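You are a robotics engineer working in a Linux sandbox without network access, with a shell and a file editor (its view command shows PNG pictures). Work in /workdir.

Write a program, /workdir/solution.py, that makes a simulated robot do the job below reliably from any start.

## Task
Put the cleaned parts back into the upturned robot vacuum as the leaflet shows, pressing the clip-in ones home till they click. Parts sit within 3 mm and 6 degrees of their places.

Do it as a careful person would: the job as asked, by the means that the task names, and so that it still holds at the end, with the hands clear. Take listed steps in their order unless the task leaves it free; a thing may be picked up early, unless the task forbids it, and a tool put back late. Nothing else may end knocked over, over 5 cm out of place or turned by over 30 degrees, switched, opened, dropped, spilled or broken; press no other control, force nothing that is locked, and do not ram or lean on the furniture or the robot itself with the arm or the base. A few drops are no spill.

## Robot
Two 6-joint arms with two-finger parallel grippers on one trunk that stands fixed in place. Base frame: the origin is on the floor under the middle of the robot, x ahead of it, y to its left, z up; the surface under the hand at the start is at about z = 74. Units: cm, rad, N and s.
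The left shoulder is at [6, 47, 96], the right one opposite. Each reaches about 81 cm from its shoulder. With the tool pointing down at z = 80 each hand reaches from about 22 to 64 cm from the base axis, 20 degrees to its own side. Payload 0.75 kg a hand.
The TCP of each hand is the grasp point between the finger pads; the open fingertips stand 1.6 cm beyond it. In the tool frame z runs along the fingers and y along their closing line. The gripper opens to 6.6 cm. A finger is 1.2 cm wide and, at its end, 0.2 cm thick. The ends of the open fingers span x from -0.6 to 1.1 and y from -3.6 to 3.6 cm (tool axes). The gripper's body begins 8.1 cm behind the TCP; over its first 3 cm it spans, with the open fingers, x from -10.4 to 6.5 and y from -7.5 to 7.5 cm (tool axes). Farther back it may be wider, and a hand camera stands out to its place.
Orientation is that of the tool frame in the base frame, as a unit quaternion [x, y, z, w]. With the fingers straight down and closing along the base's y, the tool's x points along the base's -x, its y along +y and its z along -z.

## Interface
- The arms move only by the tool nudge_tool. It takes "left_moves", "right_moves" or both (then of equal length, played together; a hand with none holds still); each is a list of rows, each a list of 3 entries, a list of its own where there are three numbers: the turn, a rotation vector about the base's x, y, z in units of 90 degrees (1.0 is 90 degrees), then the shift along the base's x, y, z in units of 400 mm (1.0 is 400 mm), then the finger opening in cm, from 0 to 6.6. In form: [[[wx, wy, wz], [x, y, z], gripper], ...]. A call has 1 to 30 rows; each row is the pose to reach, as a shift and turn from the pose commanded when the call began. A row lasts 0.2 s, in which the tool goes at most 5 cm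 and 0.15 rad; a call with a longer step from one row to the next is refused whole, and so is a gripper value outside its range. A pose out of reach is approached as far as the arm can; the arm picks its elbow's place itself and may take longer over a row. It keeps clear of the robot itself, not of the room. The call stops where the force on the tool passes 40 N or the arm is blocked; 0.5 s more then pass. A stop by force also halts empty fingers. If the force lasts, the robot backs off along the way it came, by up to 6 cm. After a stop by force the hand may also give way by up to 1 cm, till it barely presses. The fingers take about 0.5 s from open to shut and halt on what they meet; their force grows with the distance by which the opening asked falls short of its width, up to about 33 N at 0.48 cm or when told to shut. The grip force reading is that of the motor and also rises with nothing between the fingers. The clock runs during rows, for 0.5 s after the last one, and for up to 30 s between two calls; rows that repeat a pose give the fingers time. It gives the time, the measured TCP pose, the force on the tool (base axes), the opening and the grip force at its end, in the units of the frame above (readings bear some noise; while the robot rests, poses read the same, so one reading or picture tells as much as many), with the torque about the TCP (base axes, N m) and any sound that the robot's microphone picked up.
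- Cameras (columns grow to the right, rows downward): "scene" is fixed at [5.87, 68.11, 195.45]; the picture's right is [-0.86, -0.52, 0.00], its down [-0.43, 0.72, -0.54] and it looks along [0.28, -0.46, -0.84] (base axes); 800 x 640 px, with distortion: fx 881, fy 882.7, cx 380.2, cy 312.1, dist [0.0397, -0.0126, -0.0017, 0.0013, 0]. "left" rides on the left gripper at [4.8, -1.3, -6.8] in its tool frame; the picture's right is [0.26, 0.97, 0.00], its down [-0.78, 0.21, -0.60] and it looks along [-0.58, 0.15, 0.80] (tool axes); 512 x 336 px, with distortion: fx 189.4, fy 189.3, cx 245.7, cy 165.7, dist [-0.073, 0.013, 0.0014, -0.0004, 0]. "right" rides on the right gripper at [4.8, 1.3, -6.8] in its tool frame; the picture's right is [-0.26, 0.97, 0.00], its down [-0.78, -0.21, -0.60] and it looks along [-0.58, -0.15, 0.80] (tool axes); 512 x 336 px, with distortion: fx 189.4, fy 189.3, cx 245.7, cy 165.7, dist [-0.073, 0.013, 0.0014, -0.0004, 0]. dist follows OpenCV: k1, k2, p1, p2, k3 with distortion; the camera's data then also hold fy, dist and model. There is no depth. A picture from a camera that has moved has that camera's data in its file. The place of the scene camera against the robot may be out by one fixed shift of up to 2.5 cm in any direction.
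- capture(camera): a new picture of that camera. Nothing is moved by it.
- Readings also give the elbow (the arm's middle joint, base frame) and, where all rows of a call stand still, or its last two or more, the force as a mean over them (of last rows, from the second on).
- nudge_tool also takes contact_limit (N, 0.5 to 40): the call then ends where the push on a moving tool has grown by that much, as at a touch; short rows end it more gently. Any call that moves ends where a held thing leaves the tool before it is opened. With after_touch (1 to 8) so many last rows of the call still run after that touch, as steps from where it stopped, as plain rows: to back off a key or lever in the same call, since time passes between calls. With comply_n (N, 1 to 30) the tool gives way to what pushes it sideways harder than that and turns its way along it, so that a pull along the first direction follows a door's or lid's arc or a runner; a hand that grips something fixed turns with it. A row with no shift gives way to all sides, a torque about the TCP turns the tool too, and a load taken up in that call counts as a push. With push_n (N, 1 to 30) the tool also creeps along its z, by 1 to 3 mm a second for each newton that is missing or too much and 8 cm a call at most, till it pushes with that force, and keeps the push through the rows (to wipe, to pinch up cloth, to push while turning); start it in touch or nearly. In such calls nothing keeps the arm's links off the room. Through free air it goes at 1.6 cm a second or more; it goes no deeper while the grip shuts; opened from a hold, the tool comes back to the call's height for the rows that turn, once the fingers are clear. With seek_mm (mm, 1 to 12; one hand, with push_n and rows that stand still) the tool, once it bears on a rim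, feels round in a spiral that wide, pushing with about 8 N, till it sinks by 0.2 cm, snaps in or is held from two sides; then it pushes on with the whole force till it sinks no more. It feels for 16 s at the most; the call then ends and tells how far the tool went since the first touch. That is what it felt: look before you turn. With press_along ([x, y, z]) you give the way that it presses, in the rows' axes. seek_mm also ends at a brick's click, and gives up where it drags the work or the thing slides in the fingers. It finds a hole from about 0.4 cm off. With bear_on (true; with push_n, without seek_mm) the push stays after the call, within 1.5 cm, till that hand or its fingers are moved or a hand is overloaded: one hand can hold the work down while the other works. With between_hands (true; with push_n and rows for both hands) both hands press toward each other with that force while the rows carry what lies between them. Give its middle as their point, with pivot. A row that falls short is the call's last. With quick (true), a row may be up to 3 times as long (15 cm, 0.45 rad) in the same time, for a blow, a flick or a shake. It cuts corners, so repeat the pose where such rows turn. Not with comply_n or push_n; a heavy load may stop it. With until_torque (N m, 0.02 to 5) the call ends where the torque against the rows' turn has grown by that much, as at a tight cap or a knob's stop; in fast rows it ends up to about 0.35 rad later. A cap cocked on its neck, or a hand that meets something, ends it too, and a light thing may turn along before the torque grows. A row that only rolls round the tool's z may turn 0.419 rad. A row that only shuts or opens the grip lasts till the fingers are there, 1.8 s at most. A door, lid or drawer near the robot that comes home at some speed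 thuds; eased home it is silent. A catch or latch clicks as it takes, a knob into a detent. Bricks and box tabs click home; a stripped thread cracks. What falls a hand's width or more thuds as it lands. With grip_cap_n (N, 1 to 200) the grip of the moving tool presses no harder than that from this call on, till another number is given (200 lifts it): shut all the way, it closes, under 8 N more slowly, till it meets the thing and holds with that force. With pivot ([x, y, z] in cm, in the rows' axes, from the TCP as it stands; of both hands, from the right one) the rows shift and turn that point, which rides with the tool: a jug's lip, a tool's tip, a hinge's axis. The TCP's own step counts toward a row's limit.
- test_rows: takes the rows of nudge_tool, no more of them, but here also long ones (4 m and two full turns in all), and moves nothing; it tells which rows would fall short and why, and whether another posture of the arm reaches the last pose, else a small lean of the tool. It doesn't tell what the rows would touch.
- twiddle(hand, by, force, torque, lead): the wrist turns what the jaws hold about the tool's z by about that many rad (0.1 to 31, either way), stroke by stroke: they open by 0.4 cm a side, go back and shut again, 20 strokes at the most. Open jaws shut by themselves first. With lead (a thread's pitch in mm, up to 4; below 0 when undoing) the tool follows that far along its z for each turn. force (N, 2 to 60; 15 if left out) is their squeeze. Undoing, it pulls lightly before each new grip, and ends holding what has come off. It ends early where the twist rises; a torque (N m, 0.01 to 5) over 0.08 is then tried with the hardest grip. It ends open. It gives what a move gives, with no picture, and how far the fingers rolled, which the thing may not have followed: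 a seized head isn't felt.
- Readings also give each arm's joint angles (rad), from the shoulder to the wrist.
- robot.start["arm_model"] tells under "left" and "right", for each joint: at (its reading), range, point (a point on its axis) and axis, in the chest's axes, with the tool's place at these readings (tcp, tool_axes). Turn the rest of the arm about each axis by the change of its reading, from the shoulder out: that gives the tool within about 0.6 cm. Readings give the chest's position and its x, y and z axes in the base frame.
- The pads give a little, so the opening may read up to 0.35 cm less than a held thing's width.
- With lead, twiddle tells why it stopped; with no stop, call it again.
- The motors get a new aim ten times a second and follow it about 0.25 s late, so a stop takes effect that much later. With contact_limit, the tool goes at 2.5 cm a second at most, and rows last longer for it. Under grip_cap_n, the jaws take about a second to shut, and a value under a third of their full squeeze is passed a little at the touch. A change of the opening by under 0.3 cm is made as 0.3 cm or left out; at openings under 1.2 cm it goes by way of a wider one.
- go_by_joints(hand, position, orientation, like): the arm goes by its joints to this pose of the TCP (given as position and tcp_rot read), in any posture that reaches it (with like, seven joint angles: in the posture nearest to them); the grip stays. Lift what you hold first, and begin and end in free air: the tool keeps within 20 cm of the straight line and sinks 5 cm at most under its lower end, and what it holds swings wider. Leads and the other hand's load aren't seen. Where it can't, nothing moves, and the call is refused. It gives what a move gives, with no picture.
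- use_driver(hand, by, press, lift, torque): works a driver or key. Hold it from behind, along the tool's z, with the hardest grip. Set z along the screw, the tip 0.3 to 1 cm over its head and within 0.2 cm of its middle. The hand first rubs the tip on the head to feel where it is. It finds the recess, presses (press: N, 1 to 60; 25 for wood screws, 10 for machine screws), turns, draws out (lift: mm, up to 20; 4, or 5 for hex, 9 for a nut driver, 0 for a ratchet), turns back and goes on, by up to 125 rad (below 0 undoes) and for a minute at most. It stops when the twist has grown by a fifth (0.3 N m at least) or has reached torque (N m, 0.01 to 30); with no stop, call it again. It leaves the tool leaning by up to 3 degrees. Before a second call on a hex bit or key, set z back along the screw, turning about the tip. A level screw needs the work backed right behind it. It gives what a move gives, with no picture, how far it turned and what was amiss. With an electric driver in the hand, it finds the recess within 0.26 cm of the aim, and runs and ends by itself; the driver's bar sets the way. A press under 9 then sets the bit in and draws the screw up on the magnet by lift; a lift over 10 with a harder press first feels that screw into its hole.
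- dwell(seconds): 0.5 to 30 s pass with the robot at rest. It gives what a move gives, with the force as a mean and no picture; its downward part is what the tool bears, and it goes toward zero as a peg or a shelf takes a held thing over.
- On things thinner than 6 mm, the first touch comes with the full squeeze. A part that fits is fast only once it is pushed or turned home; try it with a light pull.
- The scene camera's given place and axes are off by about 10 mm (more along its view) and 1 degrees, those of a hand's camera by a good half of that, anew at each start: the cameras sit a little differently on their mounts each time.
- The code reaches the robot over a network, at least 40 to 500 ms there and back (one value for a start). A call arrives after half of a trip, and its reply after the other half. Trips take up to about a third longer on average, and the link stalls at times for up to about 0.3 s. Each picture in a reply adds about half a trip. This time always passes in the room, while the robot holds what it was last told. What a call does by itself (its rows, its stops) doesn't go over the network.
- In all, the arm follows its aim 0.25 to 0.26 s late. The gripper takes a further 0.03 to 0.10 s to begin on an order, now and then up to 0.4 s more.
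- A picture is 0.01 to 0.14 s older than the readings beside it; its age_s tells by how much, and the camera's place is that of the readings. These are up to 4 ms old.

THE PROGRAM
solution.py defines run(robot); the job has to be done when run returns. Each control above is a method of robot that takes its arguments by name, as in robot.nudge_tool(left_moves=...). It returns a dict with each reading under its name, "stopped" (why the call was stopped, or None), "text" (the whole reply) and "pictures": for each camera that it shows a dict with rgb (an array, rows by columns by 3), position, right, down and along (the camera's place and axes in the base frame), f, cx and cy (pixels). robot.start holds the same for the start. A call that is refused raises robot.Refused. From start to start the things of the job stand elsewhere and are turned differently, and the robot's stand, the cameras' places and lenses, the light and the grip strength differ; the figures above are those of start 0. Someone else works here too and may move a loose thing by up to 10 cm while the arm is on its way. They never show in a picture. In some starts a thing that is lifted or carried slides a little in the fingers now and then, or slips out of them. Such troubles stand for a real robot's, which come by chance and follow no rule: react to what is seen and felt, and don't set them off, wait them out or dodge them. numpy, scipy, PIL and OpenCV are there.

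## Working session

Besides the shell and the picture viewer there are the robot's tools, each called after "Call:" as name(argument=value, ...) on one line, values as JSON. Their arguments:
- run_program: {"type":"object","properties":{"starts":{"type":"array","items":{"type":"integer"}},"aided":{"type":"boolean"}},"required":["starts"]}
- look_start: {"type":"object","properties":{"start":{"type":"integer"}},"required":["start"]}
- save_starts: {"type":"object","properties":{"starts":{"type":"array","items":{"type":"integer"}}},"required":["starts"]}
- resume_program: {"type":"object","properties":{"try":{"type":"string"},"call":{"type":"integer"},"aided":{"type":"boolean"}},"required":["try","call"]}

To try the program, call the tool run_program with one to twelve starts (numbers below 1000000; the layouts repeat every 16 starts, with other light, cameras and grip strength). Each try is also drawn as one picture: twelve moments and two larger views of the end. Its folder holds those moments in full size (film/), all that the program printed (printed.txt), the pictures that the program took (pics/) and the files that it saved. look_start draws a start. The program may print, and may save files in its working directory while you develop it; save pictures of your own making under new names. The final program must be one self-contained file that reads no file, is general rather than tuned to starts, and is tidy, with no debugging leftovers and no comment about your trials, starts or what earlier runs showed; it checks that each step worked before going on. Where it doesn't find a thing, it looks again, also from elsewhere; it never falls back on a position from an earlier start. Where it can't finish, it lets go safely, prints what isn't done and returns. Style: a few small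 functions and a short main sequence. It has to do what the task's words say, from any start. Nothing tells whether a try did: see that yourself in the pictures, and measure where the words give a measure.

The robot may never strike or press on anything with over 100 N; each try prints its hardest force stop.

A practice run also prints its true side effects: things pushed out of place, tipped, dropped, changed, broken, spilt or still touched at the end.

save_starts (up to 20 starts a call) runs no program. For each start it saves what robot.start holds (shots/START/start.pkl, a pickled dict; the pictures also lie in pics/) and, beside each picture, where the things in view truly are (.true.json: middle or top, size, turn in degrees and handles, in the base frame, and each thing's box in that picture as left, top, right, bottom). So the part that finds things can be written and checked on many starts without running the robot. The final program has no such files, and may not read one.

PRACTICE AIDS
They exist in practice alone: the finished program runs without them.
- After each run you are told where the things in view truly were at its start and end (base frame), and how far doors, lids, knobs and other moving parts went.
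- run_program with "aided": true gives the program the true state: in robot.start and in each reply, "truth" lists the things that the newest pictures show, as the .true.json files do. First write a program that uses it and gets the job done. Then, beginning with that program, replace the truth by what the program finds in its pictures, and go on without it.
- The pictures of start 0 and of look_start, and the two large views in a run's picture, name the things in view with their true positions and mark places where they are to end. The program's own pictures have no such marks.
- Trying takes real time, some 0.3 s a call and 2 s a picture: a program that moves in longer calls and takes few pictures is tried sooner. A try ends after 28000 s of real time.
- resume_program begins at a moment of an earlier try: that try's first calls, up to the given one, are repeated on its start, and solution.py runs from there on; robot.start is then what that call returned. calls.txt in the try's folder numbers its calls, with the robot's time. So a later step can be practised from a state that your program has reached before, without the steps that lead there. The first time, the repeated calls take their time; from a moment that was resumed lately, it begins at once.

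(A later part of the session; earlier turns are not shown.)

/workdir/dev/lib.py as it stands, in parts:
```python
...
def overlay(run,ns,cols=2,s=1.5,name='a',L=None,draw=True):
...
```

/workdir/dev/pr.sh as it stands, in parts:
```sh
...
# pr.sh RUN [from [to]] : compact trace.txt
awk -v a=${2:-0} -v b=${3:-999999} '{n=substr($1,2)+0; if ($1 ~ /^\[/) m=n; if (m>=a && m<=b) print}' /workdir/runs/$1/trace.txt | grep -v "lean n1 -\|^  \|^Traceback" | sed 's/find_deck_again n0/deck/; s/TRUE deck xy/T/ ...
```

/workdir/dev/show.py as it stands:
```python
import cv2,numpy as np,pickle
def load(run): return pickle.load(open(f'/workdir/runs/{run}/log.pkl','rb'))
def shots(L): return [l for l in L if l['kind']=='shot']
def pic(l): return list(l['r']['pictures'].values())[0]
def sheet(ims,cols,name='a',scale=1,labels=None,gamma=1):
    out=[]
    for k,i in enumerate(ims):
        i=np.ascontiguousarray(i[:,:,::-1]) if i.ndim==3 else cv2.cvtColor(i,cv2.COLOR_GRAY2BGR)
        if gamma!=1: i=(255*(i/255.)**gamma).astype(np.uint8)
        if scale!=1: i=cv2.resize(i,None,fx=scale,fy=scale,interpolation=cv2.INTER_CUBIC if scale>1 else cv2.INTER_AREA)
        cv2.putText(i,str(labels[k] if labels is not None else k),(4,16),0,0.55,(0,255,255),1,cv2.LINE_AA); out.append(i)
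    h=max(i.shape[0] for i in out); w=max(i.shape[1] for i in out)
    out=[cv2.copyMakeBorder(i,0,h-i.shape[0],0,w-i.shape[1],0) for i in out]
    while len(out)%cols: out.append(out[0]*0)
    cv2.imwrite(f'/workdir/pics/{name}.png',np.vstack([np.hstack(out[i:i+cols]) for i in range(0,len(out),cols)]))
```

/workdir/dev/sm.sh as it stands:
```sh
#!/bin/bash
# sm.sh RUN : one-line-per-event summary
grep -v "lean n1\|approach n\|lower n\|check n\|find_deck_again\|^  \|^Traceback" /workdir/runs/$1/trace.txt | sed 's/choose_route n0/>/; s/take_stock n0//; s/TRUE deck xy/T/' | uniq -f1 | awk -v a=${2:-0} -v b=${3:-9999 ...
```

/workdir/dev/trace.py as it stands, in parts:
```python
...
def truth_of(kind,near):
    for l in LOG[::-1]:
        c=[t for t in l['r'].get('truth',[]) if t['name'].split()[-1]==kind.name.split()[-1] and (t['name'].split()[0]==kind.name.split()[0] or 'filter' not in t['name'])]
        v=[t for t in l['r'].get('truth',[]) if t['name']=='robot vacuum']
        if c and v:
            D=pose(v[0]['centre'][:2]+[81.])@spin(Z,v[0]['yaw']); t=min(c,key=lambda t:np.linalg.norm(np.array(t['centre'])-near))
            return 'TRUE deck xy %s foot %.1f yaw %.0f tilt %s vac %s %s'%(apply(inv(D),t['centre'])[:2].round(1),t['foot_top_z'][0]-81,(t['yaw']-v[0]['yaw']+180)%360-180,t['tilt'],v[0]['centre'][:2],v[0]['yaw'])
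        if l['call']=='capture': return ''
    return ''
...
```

```bash
cd /workdir; for s in 3 7; do echo == $s; dev/sm.sh 016_start$s | cut -c1-170; done
```

```text
== 3
[52] deck [ 41.16 -12.71  81.07] -89.75903284578749
[98] > battery pack right w3.8 tilt -15/-15 turn 180 from [30. 9.] to [ 34. -13.]
[119] INJECT at [-0.08 -7.27  3.43]
[121] !! a part is no longer in the fingers
[129] press n8 NOT HOME clicked False
[131] lies_in_bay n2 False [0.01 0.29 1.77] [21.0 -0.1 -0.1] T [ 0.1 -7. ] foot -1.6 yaw 0 tilt 21 vac [40.8, -12.5] -90.0
[131] !! the battery pack lies askew
[131] locate n0 battery pack at [-0.01 -7.3 -1.03] [0.2 32.8 176.9] T [ 0.1 -7. ] foot -1.6 yaw 0 tilt 21
[131] > NONE battery pack at [ 33.87 -12.72 80.03]
[131] !! no way was found to bring the battery pack to its place
[131] locate n0 battery pack at [-0.01 -7.3 -1.03] [0.2 32.8 176.9] T [ 0.1 -7. ] foot -1.6 yaw 0 tilt 21
[131] > NONE battery pack at [ 33.87 -12.72 80.03]
[131] !! no way was found to bring the battery pack to its place
[131] locate n0 battery pack at [-0.01 -7.3 -1.03] [0.2 32.8 176.9] T [ 0.1 -7. ] foot -1.6 yaw 0 tilt 21
[131] > NONE battery pack at [ 33.87 -12.72 80.03]
[131] !! no way was found to bring the battery pack to its place
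[131] locate n0 battery pack at [-0.01 -7.3 -1.03] [0.2 32.8 176.9] T [ 0.1 -7. ] foot -1.6 yaw 0 tilt 21
[131] > NONE battery pack at [ 33.87 -12.72 80.03]
[131] !! no way was found to bring the battery pack to its place
[131] STEP FAILED the battery pack could not be brought to its place
[134] > battery cover left w5.0 tilt 30/30 turn 0 from [40. 38.] to [ 34. -13.]
[150] INJECT at [-43.53   1.39   7.55]
[151] HEARD thud F [-1.5  2.  -0.8]
[152] !! a part is no longer in the fingers
[154] > battery cover left w5.0 tilt -25/-25 turn 0 from [43. 31.] to [ 34. -13.]
[219] HEARD snap F [ 1.6  1.6 14.8]
[221] press n19 HOME clicked True
[224] > green roller right w2.6 tilt -15/-15 turn 0 from [ 30. -42.] to [ 43. -13.]
[245] INJECT at [1.85 1.78 5.64]
[247] !! a part is no longer in the fingers
[254] press n7 NOT HOME clicked False
[256] lies_in_bay n2 False [-0.08 0.04 2.43] [-0.2 0.8 -9.0] T [2. 1.9] foot 0.0 yaw 171 tilt 0 vac [40.8, -12.5] -90.0
[256] !! the green roller lies askew
[256] locate n0 green roller at [-0.08 2.15 0.23] [-0.2 0.8 -9.0] T [2. 1.9] foot 0.0 yaw 171 tilt 0
[256] > green roller right w2.6 tilt 6/5 turn 0 from [ 43. -13.] to [ 43. -13.]
[259] > green roller right w2.6 tilt 2/5 turn 0 from [ 43. -14.] to [ 43. -13.]
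[310] press n14 HOME clicked False
[313] > red roller right w2.6 tilt -10/-10 turn 0 from [ 23. -37.] to [ 40. -13.]
[315] STOP None [('right hand out of reach, approached as far as the arm can', "row 10 (row 10: the arm would meet the robot's bod
[316] STOP None [('right hand out of reach, approached as far as the arm can', "row 1 (row 1: the arm would meet the robot's body;
[317] STOP None [('right hand out of reach, approached as far as the arm can', "row 1 (row 1: the arm would meet the robot's body;
[317] !! the right arm was stopped on its way
[320] > red roller right w2.6 tilt 25/25 turn 180 from [ 23. -37.] to [ 40. -13.]
[324] STOP None [('right hand out of reach, approached as far as the arm can', "row 3 (row 3: the arm would meet the robot's body;
[336] STOP None [('right hand out of reach, approached as far as the arm can', "row 1 (row 1: the arm would meet the robot's body;
[337] STOP None [('right hand out of reach, approached as far as the arm can', "row 1 (row 1: the arm would meet the robot's body;
[338] STOP None [('right hand out of reach, approached as far as the arm can', "row 1 (row 1: the arm would meet the robot's body;
[339] STOP None [('right hand out of reach, approached as far as the arm can', "row 1 (row 1: the arm would meet the robot's body;
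[341] !! the fingers met something above the red roller
[344] > red roller right w2.6 tilt -11/-10 turn 0 from [ 23. -37.] to [ 40. -13.]
[348] STOP None [('right hand out of reach, approached as far as the arm can', "row 1 (row 1: the arm would meet the robot's body;
[362] STOP None [('right hand out of reach, approached as far as the arm can', "row 1 (row 1: the arm would meet the robot's body;
[381] INJECT at [-0.48 -1.7   2.33]
[383] !! a part is no longer in the fingers
[392] press n9 NOT HOME clicked False
[394] lies_in_bay n2 False [-0.18 -0.54 1.78] [0.3 -2.3 0.4] T [-0.3 -1.8] foot 0.0 yaw 1 tilt 0 vac [40.8, -12.5] -90.0
[394] !! the red roller lies askew
[394] locate n0 red roller at [-0.18 -1.69 -0.42] [0.3 -2.3 0.4] T [-0.3 -1.8] foot 0.0 yaw 1 tilt 0
[394] > red roller right w2.6 tilt -2/0 turn 0 from [ 39. -13.] to [ 40. -13.]
[443] press n13 HOME clicked False
[446] > roller guard right w0.8 tilt 0/0 turn 0 from [ 43. -44.] to [ 42. -13.]
[463] INJECT at [30.63  1.85  6.33]
[464] HEARD thud F [ 0.3 -0.6 -2.1]
[465] !! a part is no longer in the fingers
[467] > roller guard right w0.8 tilt 0/0 turn 0 from [ 43. -43.] to [ 42. -13.]
[519] HEARD snap F [-2.5 -3.7 26.7]
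[521] press n21 HOME clicked True
[524] > dust cassette right w0.2 tilt -5/-5 turn 0 from [ 58. -44.] to [ 51. -13.]
[542] INJECT at [17.53 15.76  7.11]
[544] !! a part is no longer in the fingers
[546] > dust cassette right w0.2 tilt 5/5 turn 0 from [ 56. -28.] to [ 51. -13.]
[607] HEARD snap F [ 3.7  1.9 20.9]
[609] press n23 HOME clicked True
[612] > foam filter right w4.6 tilt 15/15 turn 180 from [ 33. -49.] to [ 51. -16.]
[631] INJECT at [21.54  3.75  6.96]
[633] !! a part is no longer in the fingers
[635] > foam filter right w5.2 tilt 0/0 turn 180 from [ 45. -34.] to [ 51. -16.]
[680] press n14 HOME clicked False
[683] > pleated filter right w5.2 tilt 10/10 turn 0 from [ 27. -61.] to [ 50. -16.]
[699] INJECT at [46.88 -9.78  6.95]
[700] HEARD thud F [-0.5  1.3 -0.2]
[701] !! a part is no longer in the fingers
[703] > pleated filter right w4.6 tilt 15/15 turn 180 from [ 32. -60.] to [ 50. -16.]
[758] press n15 HOME clicked False
[761] > cassette lid right w5.6 tilt -1/0 turn 0 from [ 47. -60.] to [ 50. -13.]
[780] INJECT at [-0.34  9.15  2.29]
[782] !! a part is no longer in the fingers
[801] press n19 NOT HOME clicked False
[804] lies_in_bay n3 False [0.0 -0.43 0.61] [0.1 0.5 -1.5] T [0.1 8.7] foot -0.2 yaw 178 tilt 7 vac [40.9, -12.5] -89.0
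[804] !! the cassette lid lies askew
[804] locate n0 cassette lid at [-0.02 8.82 0.24] [0.3 0.3 -1.3] T [0.1 8.7] foot -0.2 yaw 178 tilt 7
[804] > cassette lid right w5.6 tilt 11/10 turn 0 from [ 50. -13.] to [ 51. -13.]
[871] HEARD snap F [ 5.6  4.2 17.9]
[873] press n19 HOME clicked True
[878] > swivel caster right w3.1 tilt -10/-10 turn 0 from [22. 7.] to [ 29. -13.]
[891] STOP None [('right hand out of reach, approached as far as the arm can', "row 1 (row 1: the arm would meet the robot's body;
[892] STOP None [('right hand out of reach, approached as far as the arm can', "row 1 (row 1: the arm would meet the robot's body;
[895] !! the fingers met something above the swivel caster
[900] > swivel caster right w3.1 tilt 5/5 turn 180 from [22. 7.] to [ 29. -13.]
[913] STOP None [('right hand out of reach, approached as far as the arm can', "row 1 (row 1: the arm would meet the robot's body;
[914] STOP None [('right hand out of reach, approached as far as the arm can', "row 1 (row 1: the arm would meet the robot's body;
[915] STOP None [('right hand out of reach, approached as far as the arm can', "row 1 (row 1: the arm would meet the robot's body;
[916] STOP None [('right hand out of reach, approached as far as the arm can', "row 1 (row 1: the arm would meet the robot's body;
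[917] STOP None [('right hand out of reach, approached as far as the arm can', "row 1 (row 1: the arm would meet the robot's body;
[918] !! the fingers met something above the swivel caster
[923] > swivel caster right w3.1 tilt 15/15 turn 180 from [22. 7.] to [ 29. -13.]
[945] INJECT at [-20.52 -18.42   6.64]
[946] HEARD thud F [ 0.2 -1.2 -3.2]
[947] !! a part is no longer in the fingers
[951] > swivel caster right w3.1 tilt 0/0 turn 180 from [22. 7.] to [ 29. -13.]
[1009] HEARD snap F [ 1.6  3.  18.4]
[1011] press n19 HOME clicked True
[1015] > wheel unit left w5.3 tilt 5/5 turn None from [28. 24.] to [49. 34.]
[1036] INJECT at [-39.04  -3.11   8.58]
[1037] HEARD thud F [ 0.3  1.  -0.1]
[1038] !! a part is no longer in the fingers
[1040] > wheel unit left w5.0 tilt -40/50 turn None from [38. 27.] to [35. -5.]
[1079] locate n0 wheel unit at [-8.3 -6.4 0.0] [0.0 -0.0 90.0] T [-8.3 -6.4] foot 0.0 yaw -90 tilt 0
[1079] > wheel unit right w1.9 tilt 0/0 turn 0 from [35. -5.] to [ 42. -24.]
[1220] !! the wheel unit does not go into its place
[1234] locate n0 wheel unit at [-7.97 -6.09 0.49] [-0.4 -3.5 90.6] T [-9.3 -5.7] foot -0.1 yaw -87 tilt 28
[1234] > wheel unit right w1.9 tilt 3/5 turn 180 from [35. -5.] to [ 41. -24.]
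[1237] find_again n0 NOT FOUND
[1240]  missing ['wheel unit']
[1246] GIVE UP wheel unit T [-9.3 -5.7] foot -0.1 yaw -87 tilt 28 vac [40.4, -12.8] -91.0
[1246] STEP FAILED 
[1250] > wheel unit left w5.3 tilt 1/0 turn None from [42. 11.] to [41. 22.]
[1275] INJECT at [-35.36  -0.06  -2.73]
[1277] !! a part is no longer in the fingers
[1279] > wheel unit left w5.0 tilt -40/50 turn None from [41. 22.] to [34. -5.]
[1309] STOP None [('left hand out of reach, approached as far as the arm can', "row 1 (row 1: the arm would meet the robot's body;
[1310] STOP None [('left hand out of reach, approached as far as the arm can', "row 1 (row 1: the arm would meet the robot's body;
[1312] STOP None [('left hand out of reach, approached as far as the arm can', "row 1 (row 1: the arm would meet the robot's body;
[1319] STOP None [('left hand out of reach, approached as far as the arm can', "row 1 (row 1: the arm would meet the robot's body;
[1320] STOP None [('left hand out of reach, approached as far as the arm can', "row 1 (row 1: the arm would meet the robot's body;
[1329] STOP None [('left hand out of reach, approached as far as the arm can', "row 1 (row 1: the arm would meet the robot's body;
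[1330] STOP None [('left hand out of reach, approached as far as the arm can', "row 1 (row 1: the arm would meet the robot's body;
[1332] STOP None [('left hand out of reach, approached as far as the arm can', "row 1 (row 1: the arm would meet the robot's body;
[1333] STOP None [('left hand out of reach, approached as far as the arm can', "row 1 (row 1: the arm would meet the robot's body;
[1334] STOP None [('left hand out of reach, approached as far as the arm can', "row 1 (row 1: the arm would meet the robot's body;
[1336] STOP None [('left hand out of reach, approached as far as the arm can', "row 1 (row 1: the arm would meet the robot's body;
[1337] STOP None [('left hand out of reach, approached as far as the arm can', "row 1 (row 1: the arm would meet the robot's body;
[1344] STOP None [('left hand out of reach, approached as far as the arm can', "row 1 (row 1: the arm would meet the robot's body;
[1345] STOP None [('left hand out of reach, approached as far as the arm can', "row 1 (row 1: the arm would meet the robot's body;
[1346] STOP None [('left hand out of reach, approached as far as the arm can', "row 1 (row 1: the arm would meet the robot's body;
[1358] STOP None [('left hand out of reach, approached as far as the arm can', "row 3 (row 3: the arm would meet the robot's body;
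[1359] STOP None [('left hand out of reach, approached as far as the arm can', "row 1 (row 1: the arm would meet the robot's body;
[1360] STOP None [('left hand out of reach, approached as far as the arm can', "row 1 (row 1: the arm would meet the robot's body;
[1369] STOP None [('left hand out of reach, approached as far as the arm can', "row 1 (row 1: the arm would meet the robot's body;
[1370] STOP None [('left hand out of reach, approached as far as the arm can', "row 1 (row 1: the arm would meet the robot's body;
[1374] !! something is in the way of the wheel unit
[1395] > wheel unit left w5.0 tilt 50/-40 turn None from [41. 22.] to [34. -5.]
[1426] !! something is in the way of the wheel unit
[1448] > wheel unit left w5.0 tilt -40/50 turn None from [41. 23.] to [34. -5.]
[1481] !! something is in the way of the wheel unit
[1502] > wheel unit left w5.0 tilt 50/-40 turn None from [41. 23.] to [34. -5.]
[1538] !! something is in the way of the wheel unit
[1555] > wheel unit left w5.0 tilt -40/50 turn None from [41. 23.] to [34. -5.]
[1590] STOP None [('left hand out of reach, approached as far as the arm can', "row 1 (row 1: the arm would meet the robot's body;
[1591] STOP None [('left hand out of reach, approached as far as the arm can', "row 1 (row 1: the arm would meet the robot's body;
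[1593] !! something is in the way of the wheel unit
[1593] STEP FAILED the wheel unit could not be brought to its place
[1598] INJECT at [-36.34   0.37  -2.51]
[1600] !! a part is no longer in the fingers
[1603] > side brush left w2.2 tilt -16/-15 turn None from [52. 9.] to [28. 8.]
[1639] > side brush right w2.2 tilt -10/-10 turn 180 from [27. 8.] to [ 31. -22.]
[1702] HEARD snap F [-1.1 -0.2 22.4]
[1704] press n19 HOME clicked True
[1707] > side brush left w2.2 tilt -1/0 turn 180 from [54. 27.] to [28. -4.]
[1724] INJECT at [-14.48   0.17   7.05]
[1726] !! a part is no longer in the fingers
[1729] locate n3 side brush at [-14.44 0.11 -0.07] [0.9 -1.2 -4.6] T [-14.5 0.1] foot 0.0 yaw 176 tilt 0
[1729] > side brush left w2.2 tilt 1/0 turn 0 from [38. 2.] to [28. -4.]
[1790] HEARD snap F [-1.   3.7 17.6]
[1792] press n19 HOME clicked True
[1794] END cpu 60.229893827 MB 287
== 7
[52] deck [44.99 -6.44 81.07] -88.95152797991832
[97] > battery pack left w3.8 tilt 21/20 turn 0 from [52. 27.] to [38. -7.]
[126] INJECT at [-0.7  -6.59  1.3 ]
[128] !! a part is no longer in the fingers
[140] press n12 NOT HOME clicked False
[142] lies_in_bay n2 False [-0.89 0.17 1.32] [0.6 26.1 -0.1] T [-0.4 -6.9] foot -2.9 yaw 0 tilt 26 vac [45.3, -6.8] -90.0
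[142] !! the battery pack lies askew
[142] locate n0 battery pack at [-0.89 -6.84 -1.48] [0.6 26.1 -0.1] T [-0.4 -6.9] foot -2.9 yaw 0 tilt 26
[142] > battery pack right w3.8 tilt 6/-20 turn 180 from [38. -5.] to [38. -6.]
[195] press n12 HOME clicked False
[199] > battery cover left w5.0 tilt 20/20 turn 180 from [41. 41.] to [38. -6.]
[218] INJECT at [-0.6  -6.34  1.15]
[220] !! a part is no longer in the fingers
[233] press n13 NOT HOME clicked False
[235] lies_in_bay n2 False [0.36 -0.41 1.05] [-3.7 3.2 -1.7] T [-0.6 -6.3] foot 0.0 yaw 179 tilt 0 vac [45.3, -6.8] -90.0
[235] !! the battery cover lies askew
[235] locate n0 battery cover at [-0.36 -6.6 0.45] [-5.0 -5.8 178.2] T [-0.6 -6.3] foot 0.0 yaw 179 tilt 0
[235] > battery cover right w5.0 tilt 5/0 turn 180 from [39. -6.] to [38. -6.]
[289] HEARD snap F [ 3.   4.8 17.4]
[291] press n18 HOME clicked True
[294] > green roller right w2.6 tilt -5/-5 turn 0 from [ 35. -33.] to [47. -6.]
[317] INJECT at [2.29 2.85 6.31]
[319] !! a part is no longer in the fingers
[321] locate n2 green roller at [2.44 2.83 0.18] [-3.4 -0.8 161.2] T [2.5 2.9] foot 0.0 yaw 161 tilt 0
[321] > green roller right w2.6 tilt -3/-5 turn 180 from [48. -9.] to [47. -6.]
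[384] press n16 HOME clicked False
[387] > red roller right w2.6 tilt -10/-10 turn 0 from [ 29. -37.] to [44. -6.]
[409] INJECT at [-0.09 -1.77  1.62]
[411] !! a part is no longer in the fingers
[421] press n10 NOT HOME clicked False
[423] lies_in_bay n2 False [-0.09 0.11 1.24] [-1.9 0.7 0.4] T [-0.1 -1.1] foot -1.5 yaw 0 tilt 40 vac [45.3, -6.8] -90.0
[423] !! the red roller lies askew
[423] locate n0 red roller at [-0.09 -1.04 -0.96] [-1.9 0.7 0.4] T [-0.1 -1.1] foot -1.5 yaw 0 tilt 40
[423] > NONE red roller at [44.11 -6.18 80.1 ]
[423] !! no way was found to bring the red roller to its place
[423] locate n0 red roller at [-0.09 -1.04 -0.96] [-1.9 0.7 0.4] T [-0.1 -1.1] foot -1.5 yaw 0 tilt 40
[423] > NONE red roller at [44.11 -6.18 80.1 ]
[423] !! no way was found to bring the red roller to its place
[423] locate n0 red roller at [-0.09 -1.04 -0.96] [-1.9 0.7 0.4] T [-0.1 -1.1] foot -1.5 yaw 0 tilt 40
[423] > NONE red roller at [44.11 -6.18 80.1 ]
[423] !! no way was found to bring the red roller to its place
[423] locate n0 red roller at [-0.09 -1.04 -0.96] [-1.9 0.7 0.4] T [-0.1 -1.1] foot -1.5 yaw 0 tilt 40
[423] > NONE red roller at [44.11 -6.18 80.1 ]
[423] !! no way was found to bring the red roller to its place
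[423] STEP FAILED the red roller could not be brought to its place
[425] > roller guard right w0.8 tilt -1/0 turn 180 from [ 47. -38.] to [46. -6.]
[443] INJECT at [24.81  4.04  6.95]
[444] HEARD thud F [-4.7 -1.2 -0.7]
[445] !! a part is no longer in the fingers
[447] > roller guard right w0.8 tilt 0/0 turn 0 from [ 49. -31.] to [46. -6.]
[586] !! the roller guard does not go into its place
[607] > roller guard right w0.8 tilt 26/25 turn 180 from [ 50. -31.] to [46. -6.]
[761] !! the roller guard does not go into its place
[767] STOP stopped in row 2 (right hand): the force on the tool passed its limit at 40 N (the readings are from after the stop); t
[778] > roller guard right w0.8 tilt 24/25 turn 0 from [ 50. -31.] to [46. -7.]
[922] !! the roller guard does not go into its place
[925] STOP stopped in row 2 (right hand): the force on the tool passed its limit at 46 N (the readings are from after the stop); t
[925] !! the right arm was stopped on its way
[926] STOP stopped in row 11 (right hand): the force on the tool passed its limit at 42 N (the readings are from after the stop); 
[926] !! the right arm was stopped on its way
[926] STEP FAILED the roller guard could not be brought to its place
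[927] STOP stopped in row 11 (right hand): the force on the tool passed its limit at 42 N (the readings are from after the stop); 
[927] !! the right arm was stopped on its way
[928] STOP stopped in row 10 (right hand): the force on the tool passed its limit at 40 N (the readings are from after the stop); 
[928] INJECT at [22.18  3.52  1.66]
[930] !! a part is no longer in the fingers
[933] > dust cassette right w0.2 tilt -29/-30 turn 0 from [ 70. -24.] to [54. -8.]
[1221] !! the dust cassette does not go into its place
[1247] > dust cassette right w0.2 tilt -30/-30 turn 0 from [ 70. -24.] to [54. -8.]
[1327] HEARD snap F [ 5.6  4.2 20.7]
[1329] press n20 HOME clicked True
[1332] > foam filter right w5.2 tilt -21/-20 turn 0 from [ 46. -53.] to [58. -8.]
[1354] INJECT at [3.85 8.17 1.66]
[1356] !! a part is no longer in the fingers
[1380] press n24 HOME clicked False
[1383] > pleated filter right w5.2 tilt 24/25 turn 180 from [ 56. -53.] to [58. -8.]
[1403] INJECT at [ 9.5  10.23  6.88]
[1405] !! a part is no longer in the fingers
[1408] locate n3 pleated filter at [9.41 10.6 -0.15] [5.3 6.4 147.8] T [ 7.8 11.6] foot -0.1 yaw 152 tilt 7
[1408] > pleated filter right w5.2 tilt -25/-30 turn 180 from [ 60. -14.] to [58. -8.]
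[1468] press n15 HOME clicked False
[1471] > cassette lid right w5.6 tilt -30/-30 turn 0 from [ 69. -46.] to [57. -7.]
[1488] INJECT at [ 2.89 10.52  8.43]
[1490] !! a part is no longer in the fingers
[1492]  missing ['cassette lid']
[1498] GIVE UP cassette lid T [ 3.9 10.2] foot 0.4 yaw 168 tilt 0 vac [47.5, -9.0] -82.0
[1498] STEP FAILED 
[1501] > swivel caster left w3.1 tilt 30/30 turn 180 from [34. 30.] to [ 35. -10.]
[1524] INJECT at [-16.8   -4.09   5.81]
[1525] HEARD thud F [-1.9  2.4  0.1]
[1526] !! a part is no longer in the fingers
[1529] > swivel caster left w3.1 tilt 25/25 turn 0 from [45. 10.] to [ 35. -10.]
[1588] HEARD snap F [ 0.3  0.  16.8]
[1590] press n21 HOME clicked True
[1594] > wheel unit left w5.0 tilt -35/55 turn None from [39. 23.] to [40. -1.]
[1618] INJECT at [-8.49 -5.81  3.5 ]
[1620] !! a part is no longer in the fingers
[1624]  missing ['side brush']
[1628] locate n8 wheel unit at [-8.56 -6.12 -0.03] [-0.3 -0.6 90.1] T [-8.6 -6.1] foot 0.0 yaw -90 tilt 0
[1628] > wheel unit right w1.9 tilt 5/5 turn 180 from [40. -1.] to [ 50. -19.]
[1708] HEARD snap F [ 2.7  3.4 13.8]
[1711] press n18 HOME clicked True
[1714] > wheel unit left w1.9 tilt 20/20 turn 0 from [31. 17.] to [46. 3.]
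[1736] INJECT at [-23.58  -8.7    7.44]
[1738] !! a part is no longer in the fingers
[1740] > wheel unit left w1.9 tilt 15/15 turn 180 from [36. 13.] to [46. 3.]
[1856] HEARD snap F [-1.6  0.2 29.2]
[1858] press n26 HOME clicked True
[1861] > side brush left w2.2 tilt -11/-10 turn None from [55. 19.] to [36. 12.]
[1882] INJECT at [-22.16  -7.69  -3.63]
[1884] !! a part is no longer in the fingers
[1886] > side brush right w2.2 tilt 30/30 turn 180 from [36. 12.] to [ 39. -19.]
[1940] HEARD snap F [-0.8 -1.6 22. ]
[1942] press n20 HOME clicked True
[1943] END cpu 52.67811404 MB 324
```

```bash
cd /workdir; for r in 014_start0 014_start1 014_start8 015_start0 015_start2 015_start5 015_start9 015_start12 015_start15 016_start6 016_start8 016_start3; do echo == $r; awk '/choose_route n0 foam/{p=1} /choose_route n0 (NONE )?pleated/{p=0} p' runs/$r/trace.txt | grep -v "lean n1 -\|^  \|locate\|NONE\|no way" | sed 's/find_deck_again n0/deck/; s/TRUE deck xy/T/; s/check n[01]/chk/' | cut -c1-140 | grep -v approach | head -16; done
```

```text
== 014_start0
== 014_start1
== 014_start8
== 015_start0
[524] choose_route n0 foam filter right w4.6 tilt -25/-25 turn 180 from [ 68. -43.] to [53. -4.]
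[536] lower n4 above 0.04 off [ 0.04 -0.07] rot [ 0.3 -0.2 -0.1] F [2.1 1.1 1.8]
[539] chk q0.84 w2.90 held [-0.25 -0.23 0.56] [-2.9 -6.7 -2.8]
[542] chk q0.69 w2.87 held [-0.05 -0.23 0.84] [-4.3 -8.5 -2.5]
[542] deck q0.68 a64 d [-0.19 0.03 0.04] | rel [0.04 0.32 6.43] [-2.1 3.5 0.7] T [3.5 9.5] foot 3.5 yaw 177 tilt 5
[549] lower n2 above -0.03 off [ 0.02 -0.18] rot [-0.6 0.6 -0.1] F [ 8.4 6.4 -0.1]
[550] chk q0.53 w2.87 held [0.12 -0.29 1.03] [-1.7 11.2 -1.6]
[550] deck q0.69 a58 d [ 0.01 -0.01 0.03] | rel [1.12 0.27 3.02] [0.5 -19.9 -3.0] T [3.6 9.1] foot 0.2 yaw 176 tilt 10
[552] chk q0.63 w2.87 held [-0.41 -0.29 1.79] [-1.0 11.1 -1.1]
[552] deck q0.67 a65 d [-0.06 0.05 -0.05] | rel [0.41 0.26 5.29] [0.5 -20.0 -2.9] T [3.6 9. ] foot 3.0 yaw 176 tilt 10
[567] lower n2 above -0.01 off [-0.06 -0.05] rot [ 0.4 -0.2 -0.9] F [1.8 1.3 2.6]
[568] chk q0.60 w2.87 held [-0.22 -0.31 1.22] [-0.6 -8.2 -1.4]
[568] deck q0.66 a77 d [ 0.01 -0.03 0.05] | rel [-0.24 -0.02 3.81] [1.0 19.7 -0.6] T [4.1 8.8] foot 0.7 yaw 178 tilt 11
[570] chk q0.83 w2.87 held [-0.1 -0.3 1.09] [-1.4 -8.2 -0.9]
[570] deck q0.69 a91 d [ 0.17 -0.12 -0.07] | rel [0.22 -0.75 4.67] [-1.9 18.5 -1.0] T [4.4 8.2] foot 1.6 yaw 179 tilt 10
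[581] lower n3 above -0.13 off [-0.06 -0.07] rot [-0.1 -0.1 0.2] F [ 7.1 6.3 -0.1]
== 015_start2
[569] choose_route n0 foam filter right w4.6 tilt 30/30 turn 0 from [ 32. -44.] to [53. -4.]
[582] lower n4 above 0.05 off [ 0.04 -0.03] rot [-0. 0.7 -0.4] F [-2.8 -1.5 3.4]
[585] chk q0.82 w2.94 held [-0.23 -0.05 0.5] [0.5 -2.7 -0.5]
[588] chk q0.81 w2.88 held [-0.02 0.03 0.15] [-1.6 2.2 -0.9]
[588] deck q0.70 a79 d [-0.14 -0.06 0.04] | rel [0.4 0.17 5.45] [-0.2 4.0 -0.4] T [3.2 9.4] foot 2.4 yaw 179 tilt 1
[596] lower n2 above 0.01 off [-0.12 -0. ] rot [-0.5 0.4 -0.1] F [-5.5 -3.7 1. ]
[597] chk q0.49 w2.88 held [-0.02 0.03 0.15] [-1.6 2.2 -0.9]
[597] deck q0.63 a76 d [-0.08 0.05 -0.05] | rel [-0.1 -0.14 3.39] [-0.4 -0.6 -0.3] T [2.7 9.1] foot 0.1 yaw -180 tilt 5
[613] lower n6 above 0.70 off [0.21 0.11] rot [-0. -0. 0.1] F [-0.2 1.6 2.4]
[614] press n14 HOME clicked False
== 015_start5
[497] choose_route n0 foam filter right w4.6 tilt 25/25 turn 0 from [ 34. -50.] to [55. -7.]
[509] lower n4 above 0.06 off [0.01 0.05] rot [-0.3 0.9 -0.2] F [-3.4 -0.9 2.3]
[512] chk q0.81 w2.94 held [-0.48 -0.06 0.69] [1.1 -1.2 -0.2]
[515] chk q0.77 w2.88 held [0.12 0.05 0.2] [-1.6 -2.9 -0.4]
[515] deck q0.66 a84 d [-0.06 0.01 0.05] | rel [0.08 0.25 5.85] [0.5 -2.8 -1.1] T [2.7 9.4] foot 3.0 yaw -1 tilt 1
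[525] lower n4 above 0.05 off [ 0.06 -0.01] rot [-0.3 0.9 0.5] F [6.4 3.4 1.1]
[526] chk q0.59 w2.88 held [0.09 0.11 0.19] [-3.0 -0.4 -1.0]
[526] deck q0.65 a74 d [-0.08 0.02 -0.06] | rel [-0.16 0.17 3.54] [0.5 2.3 0.3] T [2.8 9.3] foot 0.4 yaw 1 tilt 3
[528] chk q0.81 w2.88 held [0.16 0.15 0.06] [-1.6 -1.9 -1.6]
[528] deck q0.72 a95 d [ 0.15 0. -0.01] | rel [-0.12 -0.11 5.61] [-1.3 -0.8 1.6] T [3. 9.] foot 2.3 yaw 1 tilt 4
[550] lower n5 above -0.27 off [-0.08 0.01] rot [ 0. 0.5 -0.4] F [-3.5 -2.4 2.2]
[551] chk q0.50 w2.88 held [0.16 0.15 0.06] [-1.6 -1.9 -1.6]
[551] deck q0.69 a66 d [-0.12 -0. 0. ] | rel [0.15 -0.09 3.05] [-0.7 0.6 -0.4] T [3.1 9. ] foot -0.3 yaw -1 tilt 3
[567] lower n5 above 0.61 off [0.08 0.05] rot [ 0.1 -0.3 -0.3] F [-0.2 -1.7 3.9]
[568] press n14 HOME clicked False
== 015_start9
[511] choose_route n0 foam filter right w5.2 tilt 20/20 turn 180 from [ 38. -45.] to [ 58. -14.]
[525] lower n4 above 0.04 off [0.1 0.09] rot [-0.2 0.6 0.2] F [1.2 0.5 0.3]
[528] chk q1.11 w3.28 held [0.12 -0.04 0.05] [-0.8 -1.4 -0.8]
[531] chk q0.94 w3.26 held [0.07 -0.04 0.1] [0.6 -1.2 -0.9]
[531] deck q0.55 a93 d [-0.01 0.07 -0.04] | rel [-0.04 -0.47 4.93] [-1.1 0.9 2.1] T [2.9 8.9] foot 1.8 yaw 0 tilt 1
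[540] lower n2 above -0.10 off [ 0.06 -0.19] rot [-0.4 0.2 -0.5] F [-8.1 -5.6 0.8]
[541] chk q0.56 w3.26 held [0.07 -0.04 0.1] [0.6 -1.2 -0.9]
[541] deck q0.57 a83 d [-0.01 0.03 -0.01] | rel [0.19 0.01 3.18] [-0.0 -0.0 -1.3] T [3.1 9.3] foot 0.2 yaw -2 tilt 1
[560] lower n6 above 0.56 off [0.19 0.02] rot [ 0.3 -0.6 0.3] F [-1.2 -1.3 5.7]
[561] press n17 HOME clicked False
== 015_start12
[467] choose_route n0 foam filter right w5.2 tilt 20/20 turn 0 from [ 48. -55.] to [ 58. -13.]
[479] lower n3 above 0.05 off [-0.08 0.01] rot [0.1 0.1 0.3] F [-1.6 0.9 2. ]
[482] chk q1.09 w3.29 held [-0.02 -0.02 0.03] [-1.4 -3.1 -1.2]
[485] chk q0.90 w3.26 held [-0.22 -0.08 0.34] [-1.2 7.1 -1.3]
[485] deck q0.45 a108 d [-0.04 0.14 0.16] | rel [0.27 0.13 5.71] [7.5 0.3 1.0] T [3.3 9.3] foot 2.1 yaw 179 tilt 2
[486] STOP stopped in row 8 (right hand): the held thing left the tool; the commanded pose is now the measured one []
[507] lower n3 above 0.05 off [-0.02 0.04] rot [-0.2 0.4 0.4] F [-7. -5.1 0.3]
[508] !! the foam filter is not in the fingers
[512] take_stock n0 missing ['foam filter']
[518] take_stock n0 missing ['foam filter']
[561] take_stock n0 missing ['foam filter']
[561] !! the foam filter was not found
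[604] take_stock n0 missing ['foam filter']
[604] !! the foam filter was not found
[647] take_stock n0 missing ['foam filter']
[647] !! the foam filter was not found
== 015_start15
[693] choose_route n0 foam filter right w4.6 tilt 36/35 turn 180 from [ 38. -42.] to [56. -4.]
[707] lower n4 above -0.07 off [ 0. -0.04] rot [ 0.1 0. -0.1] F [-4.9 -0.6 2.7]
[710] chk q1.12 w2.88 held [0.22 -0.07 -0.03] [-1.6 0.1 -0.8]
[713] chk q0.67 w2.88 held [-0.29 -0.12 -0.11] [-2.5 16.3 -0.8]
[713] deck q0.73 a179 d [ 0.15 -0.14 0.01] | rel [-0.1 0.12 5.23] [-0.3 13.3 -1.1] T [2.9 9.4] foot 1.6 yaw 0 tilt 5
[742] lower n1 above -0.01 off [ 0.06 -0.34] rot [ 1.4 -1.9 -0.2] F [-4.9 -6.6 5.6]
[743] chk q0.54 w2.83 held [-0.22 -0.08 0.03] [-2.2 17.8 -0.6]
[743] deck q0.55 a82 d [ 0.14 -0.43 -0.01] | rel [-0.25 0.56 3.46] [0.9 3.5 0.9] T [2.6 9.9] foot 0.3 yaw 1 tilt 1
[757] lower n3 above 1.02 off [0.09 0.05] rot [ 0.3 -0.4 0.1] F [4.4 3.6 0.7]
[758] press n12 HOME clicked False
== 016_start6
[804] choose_route n0 foam filter right w5.2 tilt 30/30 turn 0 from [ 41. -42.] to [49. 1.]
[817] lower n4 above 0.00 off [-0.04 0. ] rot [-0. 0.8 -0.2] F [-5.2 -2.6 1. ]
[820] chk q1.14 w3.28 held [0.12 -0.03 0.06] [-0.7 -2.5 0.5]
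[823] chk q0.94 w3.26 held [0.12 -0.03 0.06] [-0.7 -2.5 0.5]
[823] deck q0.50 a86 d [-0.04 0.01 0.01] | rel [0.03 0.05 5.72] [-2.9 -0.7 0.8] T [2.9 9.4] foot 2.7 yaw -179 tilt 1
[831] lower n2 above -0.07 off [-0. -0.15] rot [ 0. 0.2 -0.3] F [-0.5 0.3 1.9]
[832] chk q0.36 w3.26 held [0.12 -0.03 0.06] [-0.7 -2.5 0.5]
[832] deck q0.65 a92 d [ 0.02 -0.02 0.03] | rel [0.17 0.08 3.26] [-0.2 0.3 -0.3] T [3.1 9.3] foot 0.2 yaw -180 tilt 1
[850] lower n6 above 0.52 off [ 0.15 -0.12] rot [-0.2 -0.4 0.2] F [ 7.3 -7.1 4.6]
[851] press n16 HOME clicked False
== 016_start8
[500] choose_route n0 foam filter right w4.6 tilt -5/-5 turn 180 from [ 44. -27.] to [47. -9.]
[512] lower n4 above 0.00 off [ 0.02 -0. ] rot [-0.3 0.4 -0.2] F [-3.7 -1.8 2.3]
[515] chk q0.85 w2.91 held [-0.18 -0.05 0.57] [1.5 -2.1 -0.1]
[517] chk q0.82 w2.87 held [-0.14 -0.08 0.69] [1.9 -4.2 -0.5]
[517] deck q0.68 a57 d [-0.08 0.04 -0.07] | rel [0.04 0.43 6.05] [0.7 2.6 0.4] T [3.4 9.7] foot 3.5 yaw -1 tilt 3
[526] lower n3 above -0.09 off [ 0.02 -0.07] rot [-0. 0.1 -0. ] F [2.1 0.8 1.1]
[527] chk q0.79 w2.87 held [-0.14 -0.08 0.69] [1.9 -4.2 -0.5]
[527] deck q0.82 a57 d [-0. -0. 0.03] | rel [0.14 0.04 3.29] [-0.1 -0.0 0.0] T [3.4 9.3] foot 0.6 yaw -1 tilt 5
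[544] lower n5 above 1.59 off [0.12 0.14] rot [ 1. -1. -0.3] F [-0.1 2.3 11.4]
[547] lean n1 7.0 tip [47.82 -9.16 79.84] F [-1.3 1.4 9.9]
[548] press n18 NOT HOME clicked False
[551] deck q0.59 a178 d [ 0.22 -0.2 0.01]
[551] lies_in_bay n3 False [-0.2 0.18 0.67] [-0.4 -2.0 0.5] T [3.1 9.2] foot -3.2 yaw 0 tilt 0 vac [37.6, -6.7] -89.0
[551] !! the foam filter lies askew
[551] STEP FAILED the foam filter could not be brought to its place
[552] END cpu 19.167332083 MB 276
== 016_start3
[612] choose_route n0 foam filter right w4.6 tilt 15/15 turn 180 from [ 33. -49.] to [ 51. -16.]
[627] lower n5 above -0.10 off [0.08 0.07] rot [-0.2 0.9 -0.1] F [3.2 0.6 0.5]
[630] chk q1.03 w2.89 held [0.11 0.07 -0.03] [2.8 -3.7 -1.0]
[631] INJECT at [21.54  3.75  6.96]
[633] !! a part is no longer in the fingers
[635] choose_route n0 foam filter right w5.2 tilt 0/0 turn 180 from [ 45. -34.] to [ 51. -16.]
[646] lower n3 above 0.02 off [-0.08 0.03] rot [-0.3 0.3 -0.2] F [0.9 0.8 1.7]
[649] chk q1.03 w3.28 held [0.08 -0.0 0.01] [0.8 -1.9 -0.2]
[652] chk q0.88 w3.28 held [-0.42 -0.01 0.21] [1.5 6.0 0.6]
[652] deck q0.68 a119 d [-0.01 -0.03 -0.03] | rel [0.16 0.31 6.06] [-8.4 -2.8 -0.8] T [3. 9.4] foot 3.0 yaw 0 tilt 3
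[662] lower n5 above 0.05 off [0.16 0.04] rot [-0. -0.5 0.2] F [5.8 2.3 5.2]
[663] chk q0.61 w3.24 held [-0.42 -0.01 0.21] [1.5 6.0 0.6]
[663] deck q0.74 a77 d [ 0.02 0.02 -0.01] | rel [-0.04 0.15 3.41] [0.4 0.1 0.3] T [2.8 9. ] foot 0.2 yaw 1 tilt 5
[679] lower n5 above 0.48 off [0.09 0.04] rot [ 0.3 -0.6 -0.5] F [3.2 1.8 9.3]
[680] press n14 HOME clicked Falseawk: fatal: cannot open file `runs/014_start0/trace.txt' for reading: No such file or directory
awk: fatal: cannot open file `runs/014_start1/trace.txt' for reading: No such file or directory
awk: fatal: cannot open file `runs/014_start8/trace.txt' for reading: No such file or directory
```

```bash
cd /workdir; cat dev/lib.py; cat dev/hooks.py
```

```text
"""dev: load the source modules into one namespace, plus log helpers"""
import glob,pickle,sys,os,time
for _f in sorted(glob.glob('/workdir/src/[a-z]_*.py')): exec(compile(open(_f).read(),_f,'exec'))
from show import *
from scipy.spatial.transform import Rotation
np.set_printoptions(precision=3,suppress=True,linewidth=200)
def reading_(r,side): return pose(r[side+'_position'],Rotation.from_quat(r[side+'_tcp_rot']).as_matrix())
def drawfit(p,shape,place,img=None,s=1,others=(),gamma=0.65):
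    if img is None: img=cv2.resize((255*np.clip(p.rgb*0.75,0,1)**gamma).astype(np.uint8),None,fx=s,fy=s,interpolation=cv2.INTER_CUBIC)
    T,o=p.seen_from_camera(place,others); f=p.probe(shape,T,o,2)
    if f is None: return img
    w=nearest_edges(f,np.zeros(len(f['px'])),1.0)[1]
    for x,w,sh in zip(f['px'],w,f['share']):
        q=((x+0.5)*s-0.5).round().astype(int); cv2.circle(img,(int(q[0]),int(q[1])),0 if s<2.5 else 1,(0,255,0) if w>0.25*sh else (255,0,0),-1)
    return img
def cropfit(p,shape,place,size=250,others=(),half=None):
    T=inv(p.place)@place; px=p.project(apply(T,shape.rows[:,:3])); px=px[p.inside(px,-30)]
    if len(px)==0: return np.zeros((size,size,3),np.uint8)
    c=(px.min(0)+px.max(0))/2; h=half or np.ptp(px,axis=0).max()*0.6+5; s=size/(2*h)
    M=np.array([[s,0,size/2-s*c[0]],[0,s,size/2-s*c[1]]]); img=cv2.warpAffine((255*np.clip(p.rgb*0.75,0,1)**0.65).astype(np.uint8),M,(size,size),flags=cv2.INTER_CUBIC)
    T,o=p.seen_from_camera(place,others); f=p.probe(shape,T,o,2)
    if f is None: return img
    w=nearest_edges(f,np.zeros(len(f['px'])),1.0)[1]
    for x,w,sh in zip(f['px'],w,f['share']):
        q=(M@np.r_[x,1]).round().astype(int); cv2.circle(img,(int(q[0]),int(q[1])),1,(0,255,0) if w>0.25*sh else (255,0,0),-1)
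    return img
KN={'battery pack':BATTERY,'battery cover':COVER,'roller guard':GUARD,'dust cassette':CASSETTE,'foam filter':FOAM,'pleated filter':PLEATED,'cassette lid':LID,'side brush':BRUSH,'swivel caster':CASTER,'drive wheel unit':WHEEL}
def logpic(l):
    d=dict(l['r']['pic']); d['rgb']=cv2.imdecode(np.frombuffer(d['png'],np.uint8),1)
    p=Picture(d,l['white'],l['place']); p.blocks=[(finger_lumps(l['w']),l['tool'],0.1)]; p.n=l['n']; p.raw=d['rgb']; p.tool=l['tool']; p.truth=l['r'].get('truth',[]); return p
def logpics(run,a=0,b=10**9): return [logpic(l) for l in load(run) if l['call']=='capture' and 'place' in l and a<=l['n']<=b]
class FakeArm:
    def __init__(s,side): s.side=side
_B=Bench
def Bench(arms,deck):
    b=_B(arms); b.deck=b.home=deck; return b
def bench_at(L,n):
    s=[x['bench'] for x in L if 'bench' in x and x['n']<=n][-1]; b=Bench([FakeArm('left'),FakeArm('right')],s['deck']); b.bounds=s.get('bounds')
    for p,(nm,T,seated) in zip(b.parts,s['parts']): p.place,p.seated=T,seated
    for a in b.arms.values(): a.parked=False
    return b
KINDS={k.name:k for k in globals().copy().values() if isinstance(k,Kind)}
def overlay(run,ns,cols=2,s=1.5,name='a',L=None,draw=True):
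    L=L or load(run); ims=[]; lab=[]
    for l in L:
        if l['n'] in ns and l['call']=='capture' and 'place' in l:
            p=logpic(l); img=drawfit(p,Shape().ring(pose(),.01,0,0,MARK,ANY),pose((0,0,-999)),s=s); fits=l.get('fits',[]) if draw else []
            for nm,T in fits:
                oth=[(KINDS[n].shape,U,0.1) for n,U in fits if n!='deck'] if nm=='deck' else []
                img=drawfit(p,DECK if nm=='deck' else KINDS[nm].shape,T,img,s=s,others=oth)
            ims.append(img); lab.append(l['n'])
    sheet(ims,cols,name,labels=lab)
def moves(run,a,b,L=None):
    L=L or load(run); prev=None
    for l in L:
        if not a-1<=l['n']<=b or l['call']!='nudge_tool' or 'tool' not in l: continue
        s=l['side']; r=l['r']; tip=apply(l['tool'],TIP*Z); mv=np.array(l['args'][s+'_moves'][-1][1])*40; c=np.delete(r[s+'_joint angles'],2)
        if prev is not None: print(l['n'],len(l['args'][s+'_moves']),'cmd',mv.round(2),'mv',(tip-prev[0]).round(2),'tip',tip.round(2),'dq',np.degrees(c-prev[1]).round(1),'F',r[s+'_ft_force'])
        prev=tip,c


# ======== dev hooks
import pickle, time
np.set_printoptions(precision=2, suppress=True, linewidth=200)
LOG = []
NCALL = [0]
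def note(*a):
    _print('[%d]' % NCALL[0], *a, file=TRACE, flush=True)
TRACE = open('trace.txt', 'w'); _print = print
def print(*a, **k): note('!!', *a)
class Spy:
    def __init__(s, robot): s._r = robot
    def __getattr__(s, k):
        v = getattr(s._r, k)
        if k in ('start', 'Refused') or not callable(v): return v
        def call(**kw):
            r = v(**kw); NCALL[0] += 1
            keep = {a: b for a, b in r.items() if a not in ('pictures',)}
            if k == 'capture':
                d = dict(list(r['pictures'].values())[0]); d['png'] = cv2.imencode('.png', np.asarray(d.pop('rgb')))[1].tobytes(); keep['pic'] = d
            LOG.append(dict(n=NCALL[0], call=k, args=kw, r=keep)); return r
        return call
_look = Arm.look
def look(self):
    p = _look(self); LOG[-1].update(side=self.side, place=p.place.copy(), tool=self.tool, w=self.width, white=np.percentile(self.whites[:25], 65, axis=0)); p.n = NCALL[0]; return p
Arm.look = look
_send = Arm.send
def send(self, path, **o):
    ok = _send(self, path, **o); LOG[-1].update(side=self.side, q=self.q.copy(), tool=self.tool, slack=self.slack.copy()); return ok
Arm.send = send
def save(): pickle.dump(LOG, open('log.pkl', 'wb'))
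```

```bash
cd /workdir/dev; python3 -c "
from lib import *
overlay('016_start1',[476,480,492,494,510,548],cols=2,s=1.5,draw=False)
"
```

```text
(no output)
```

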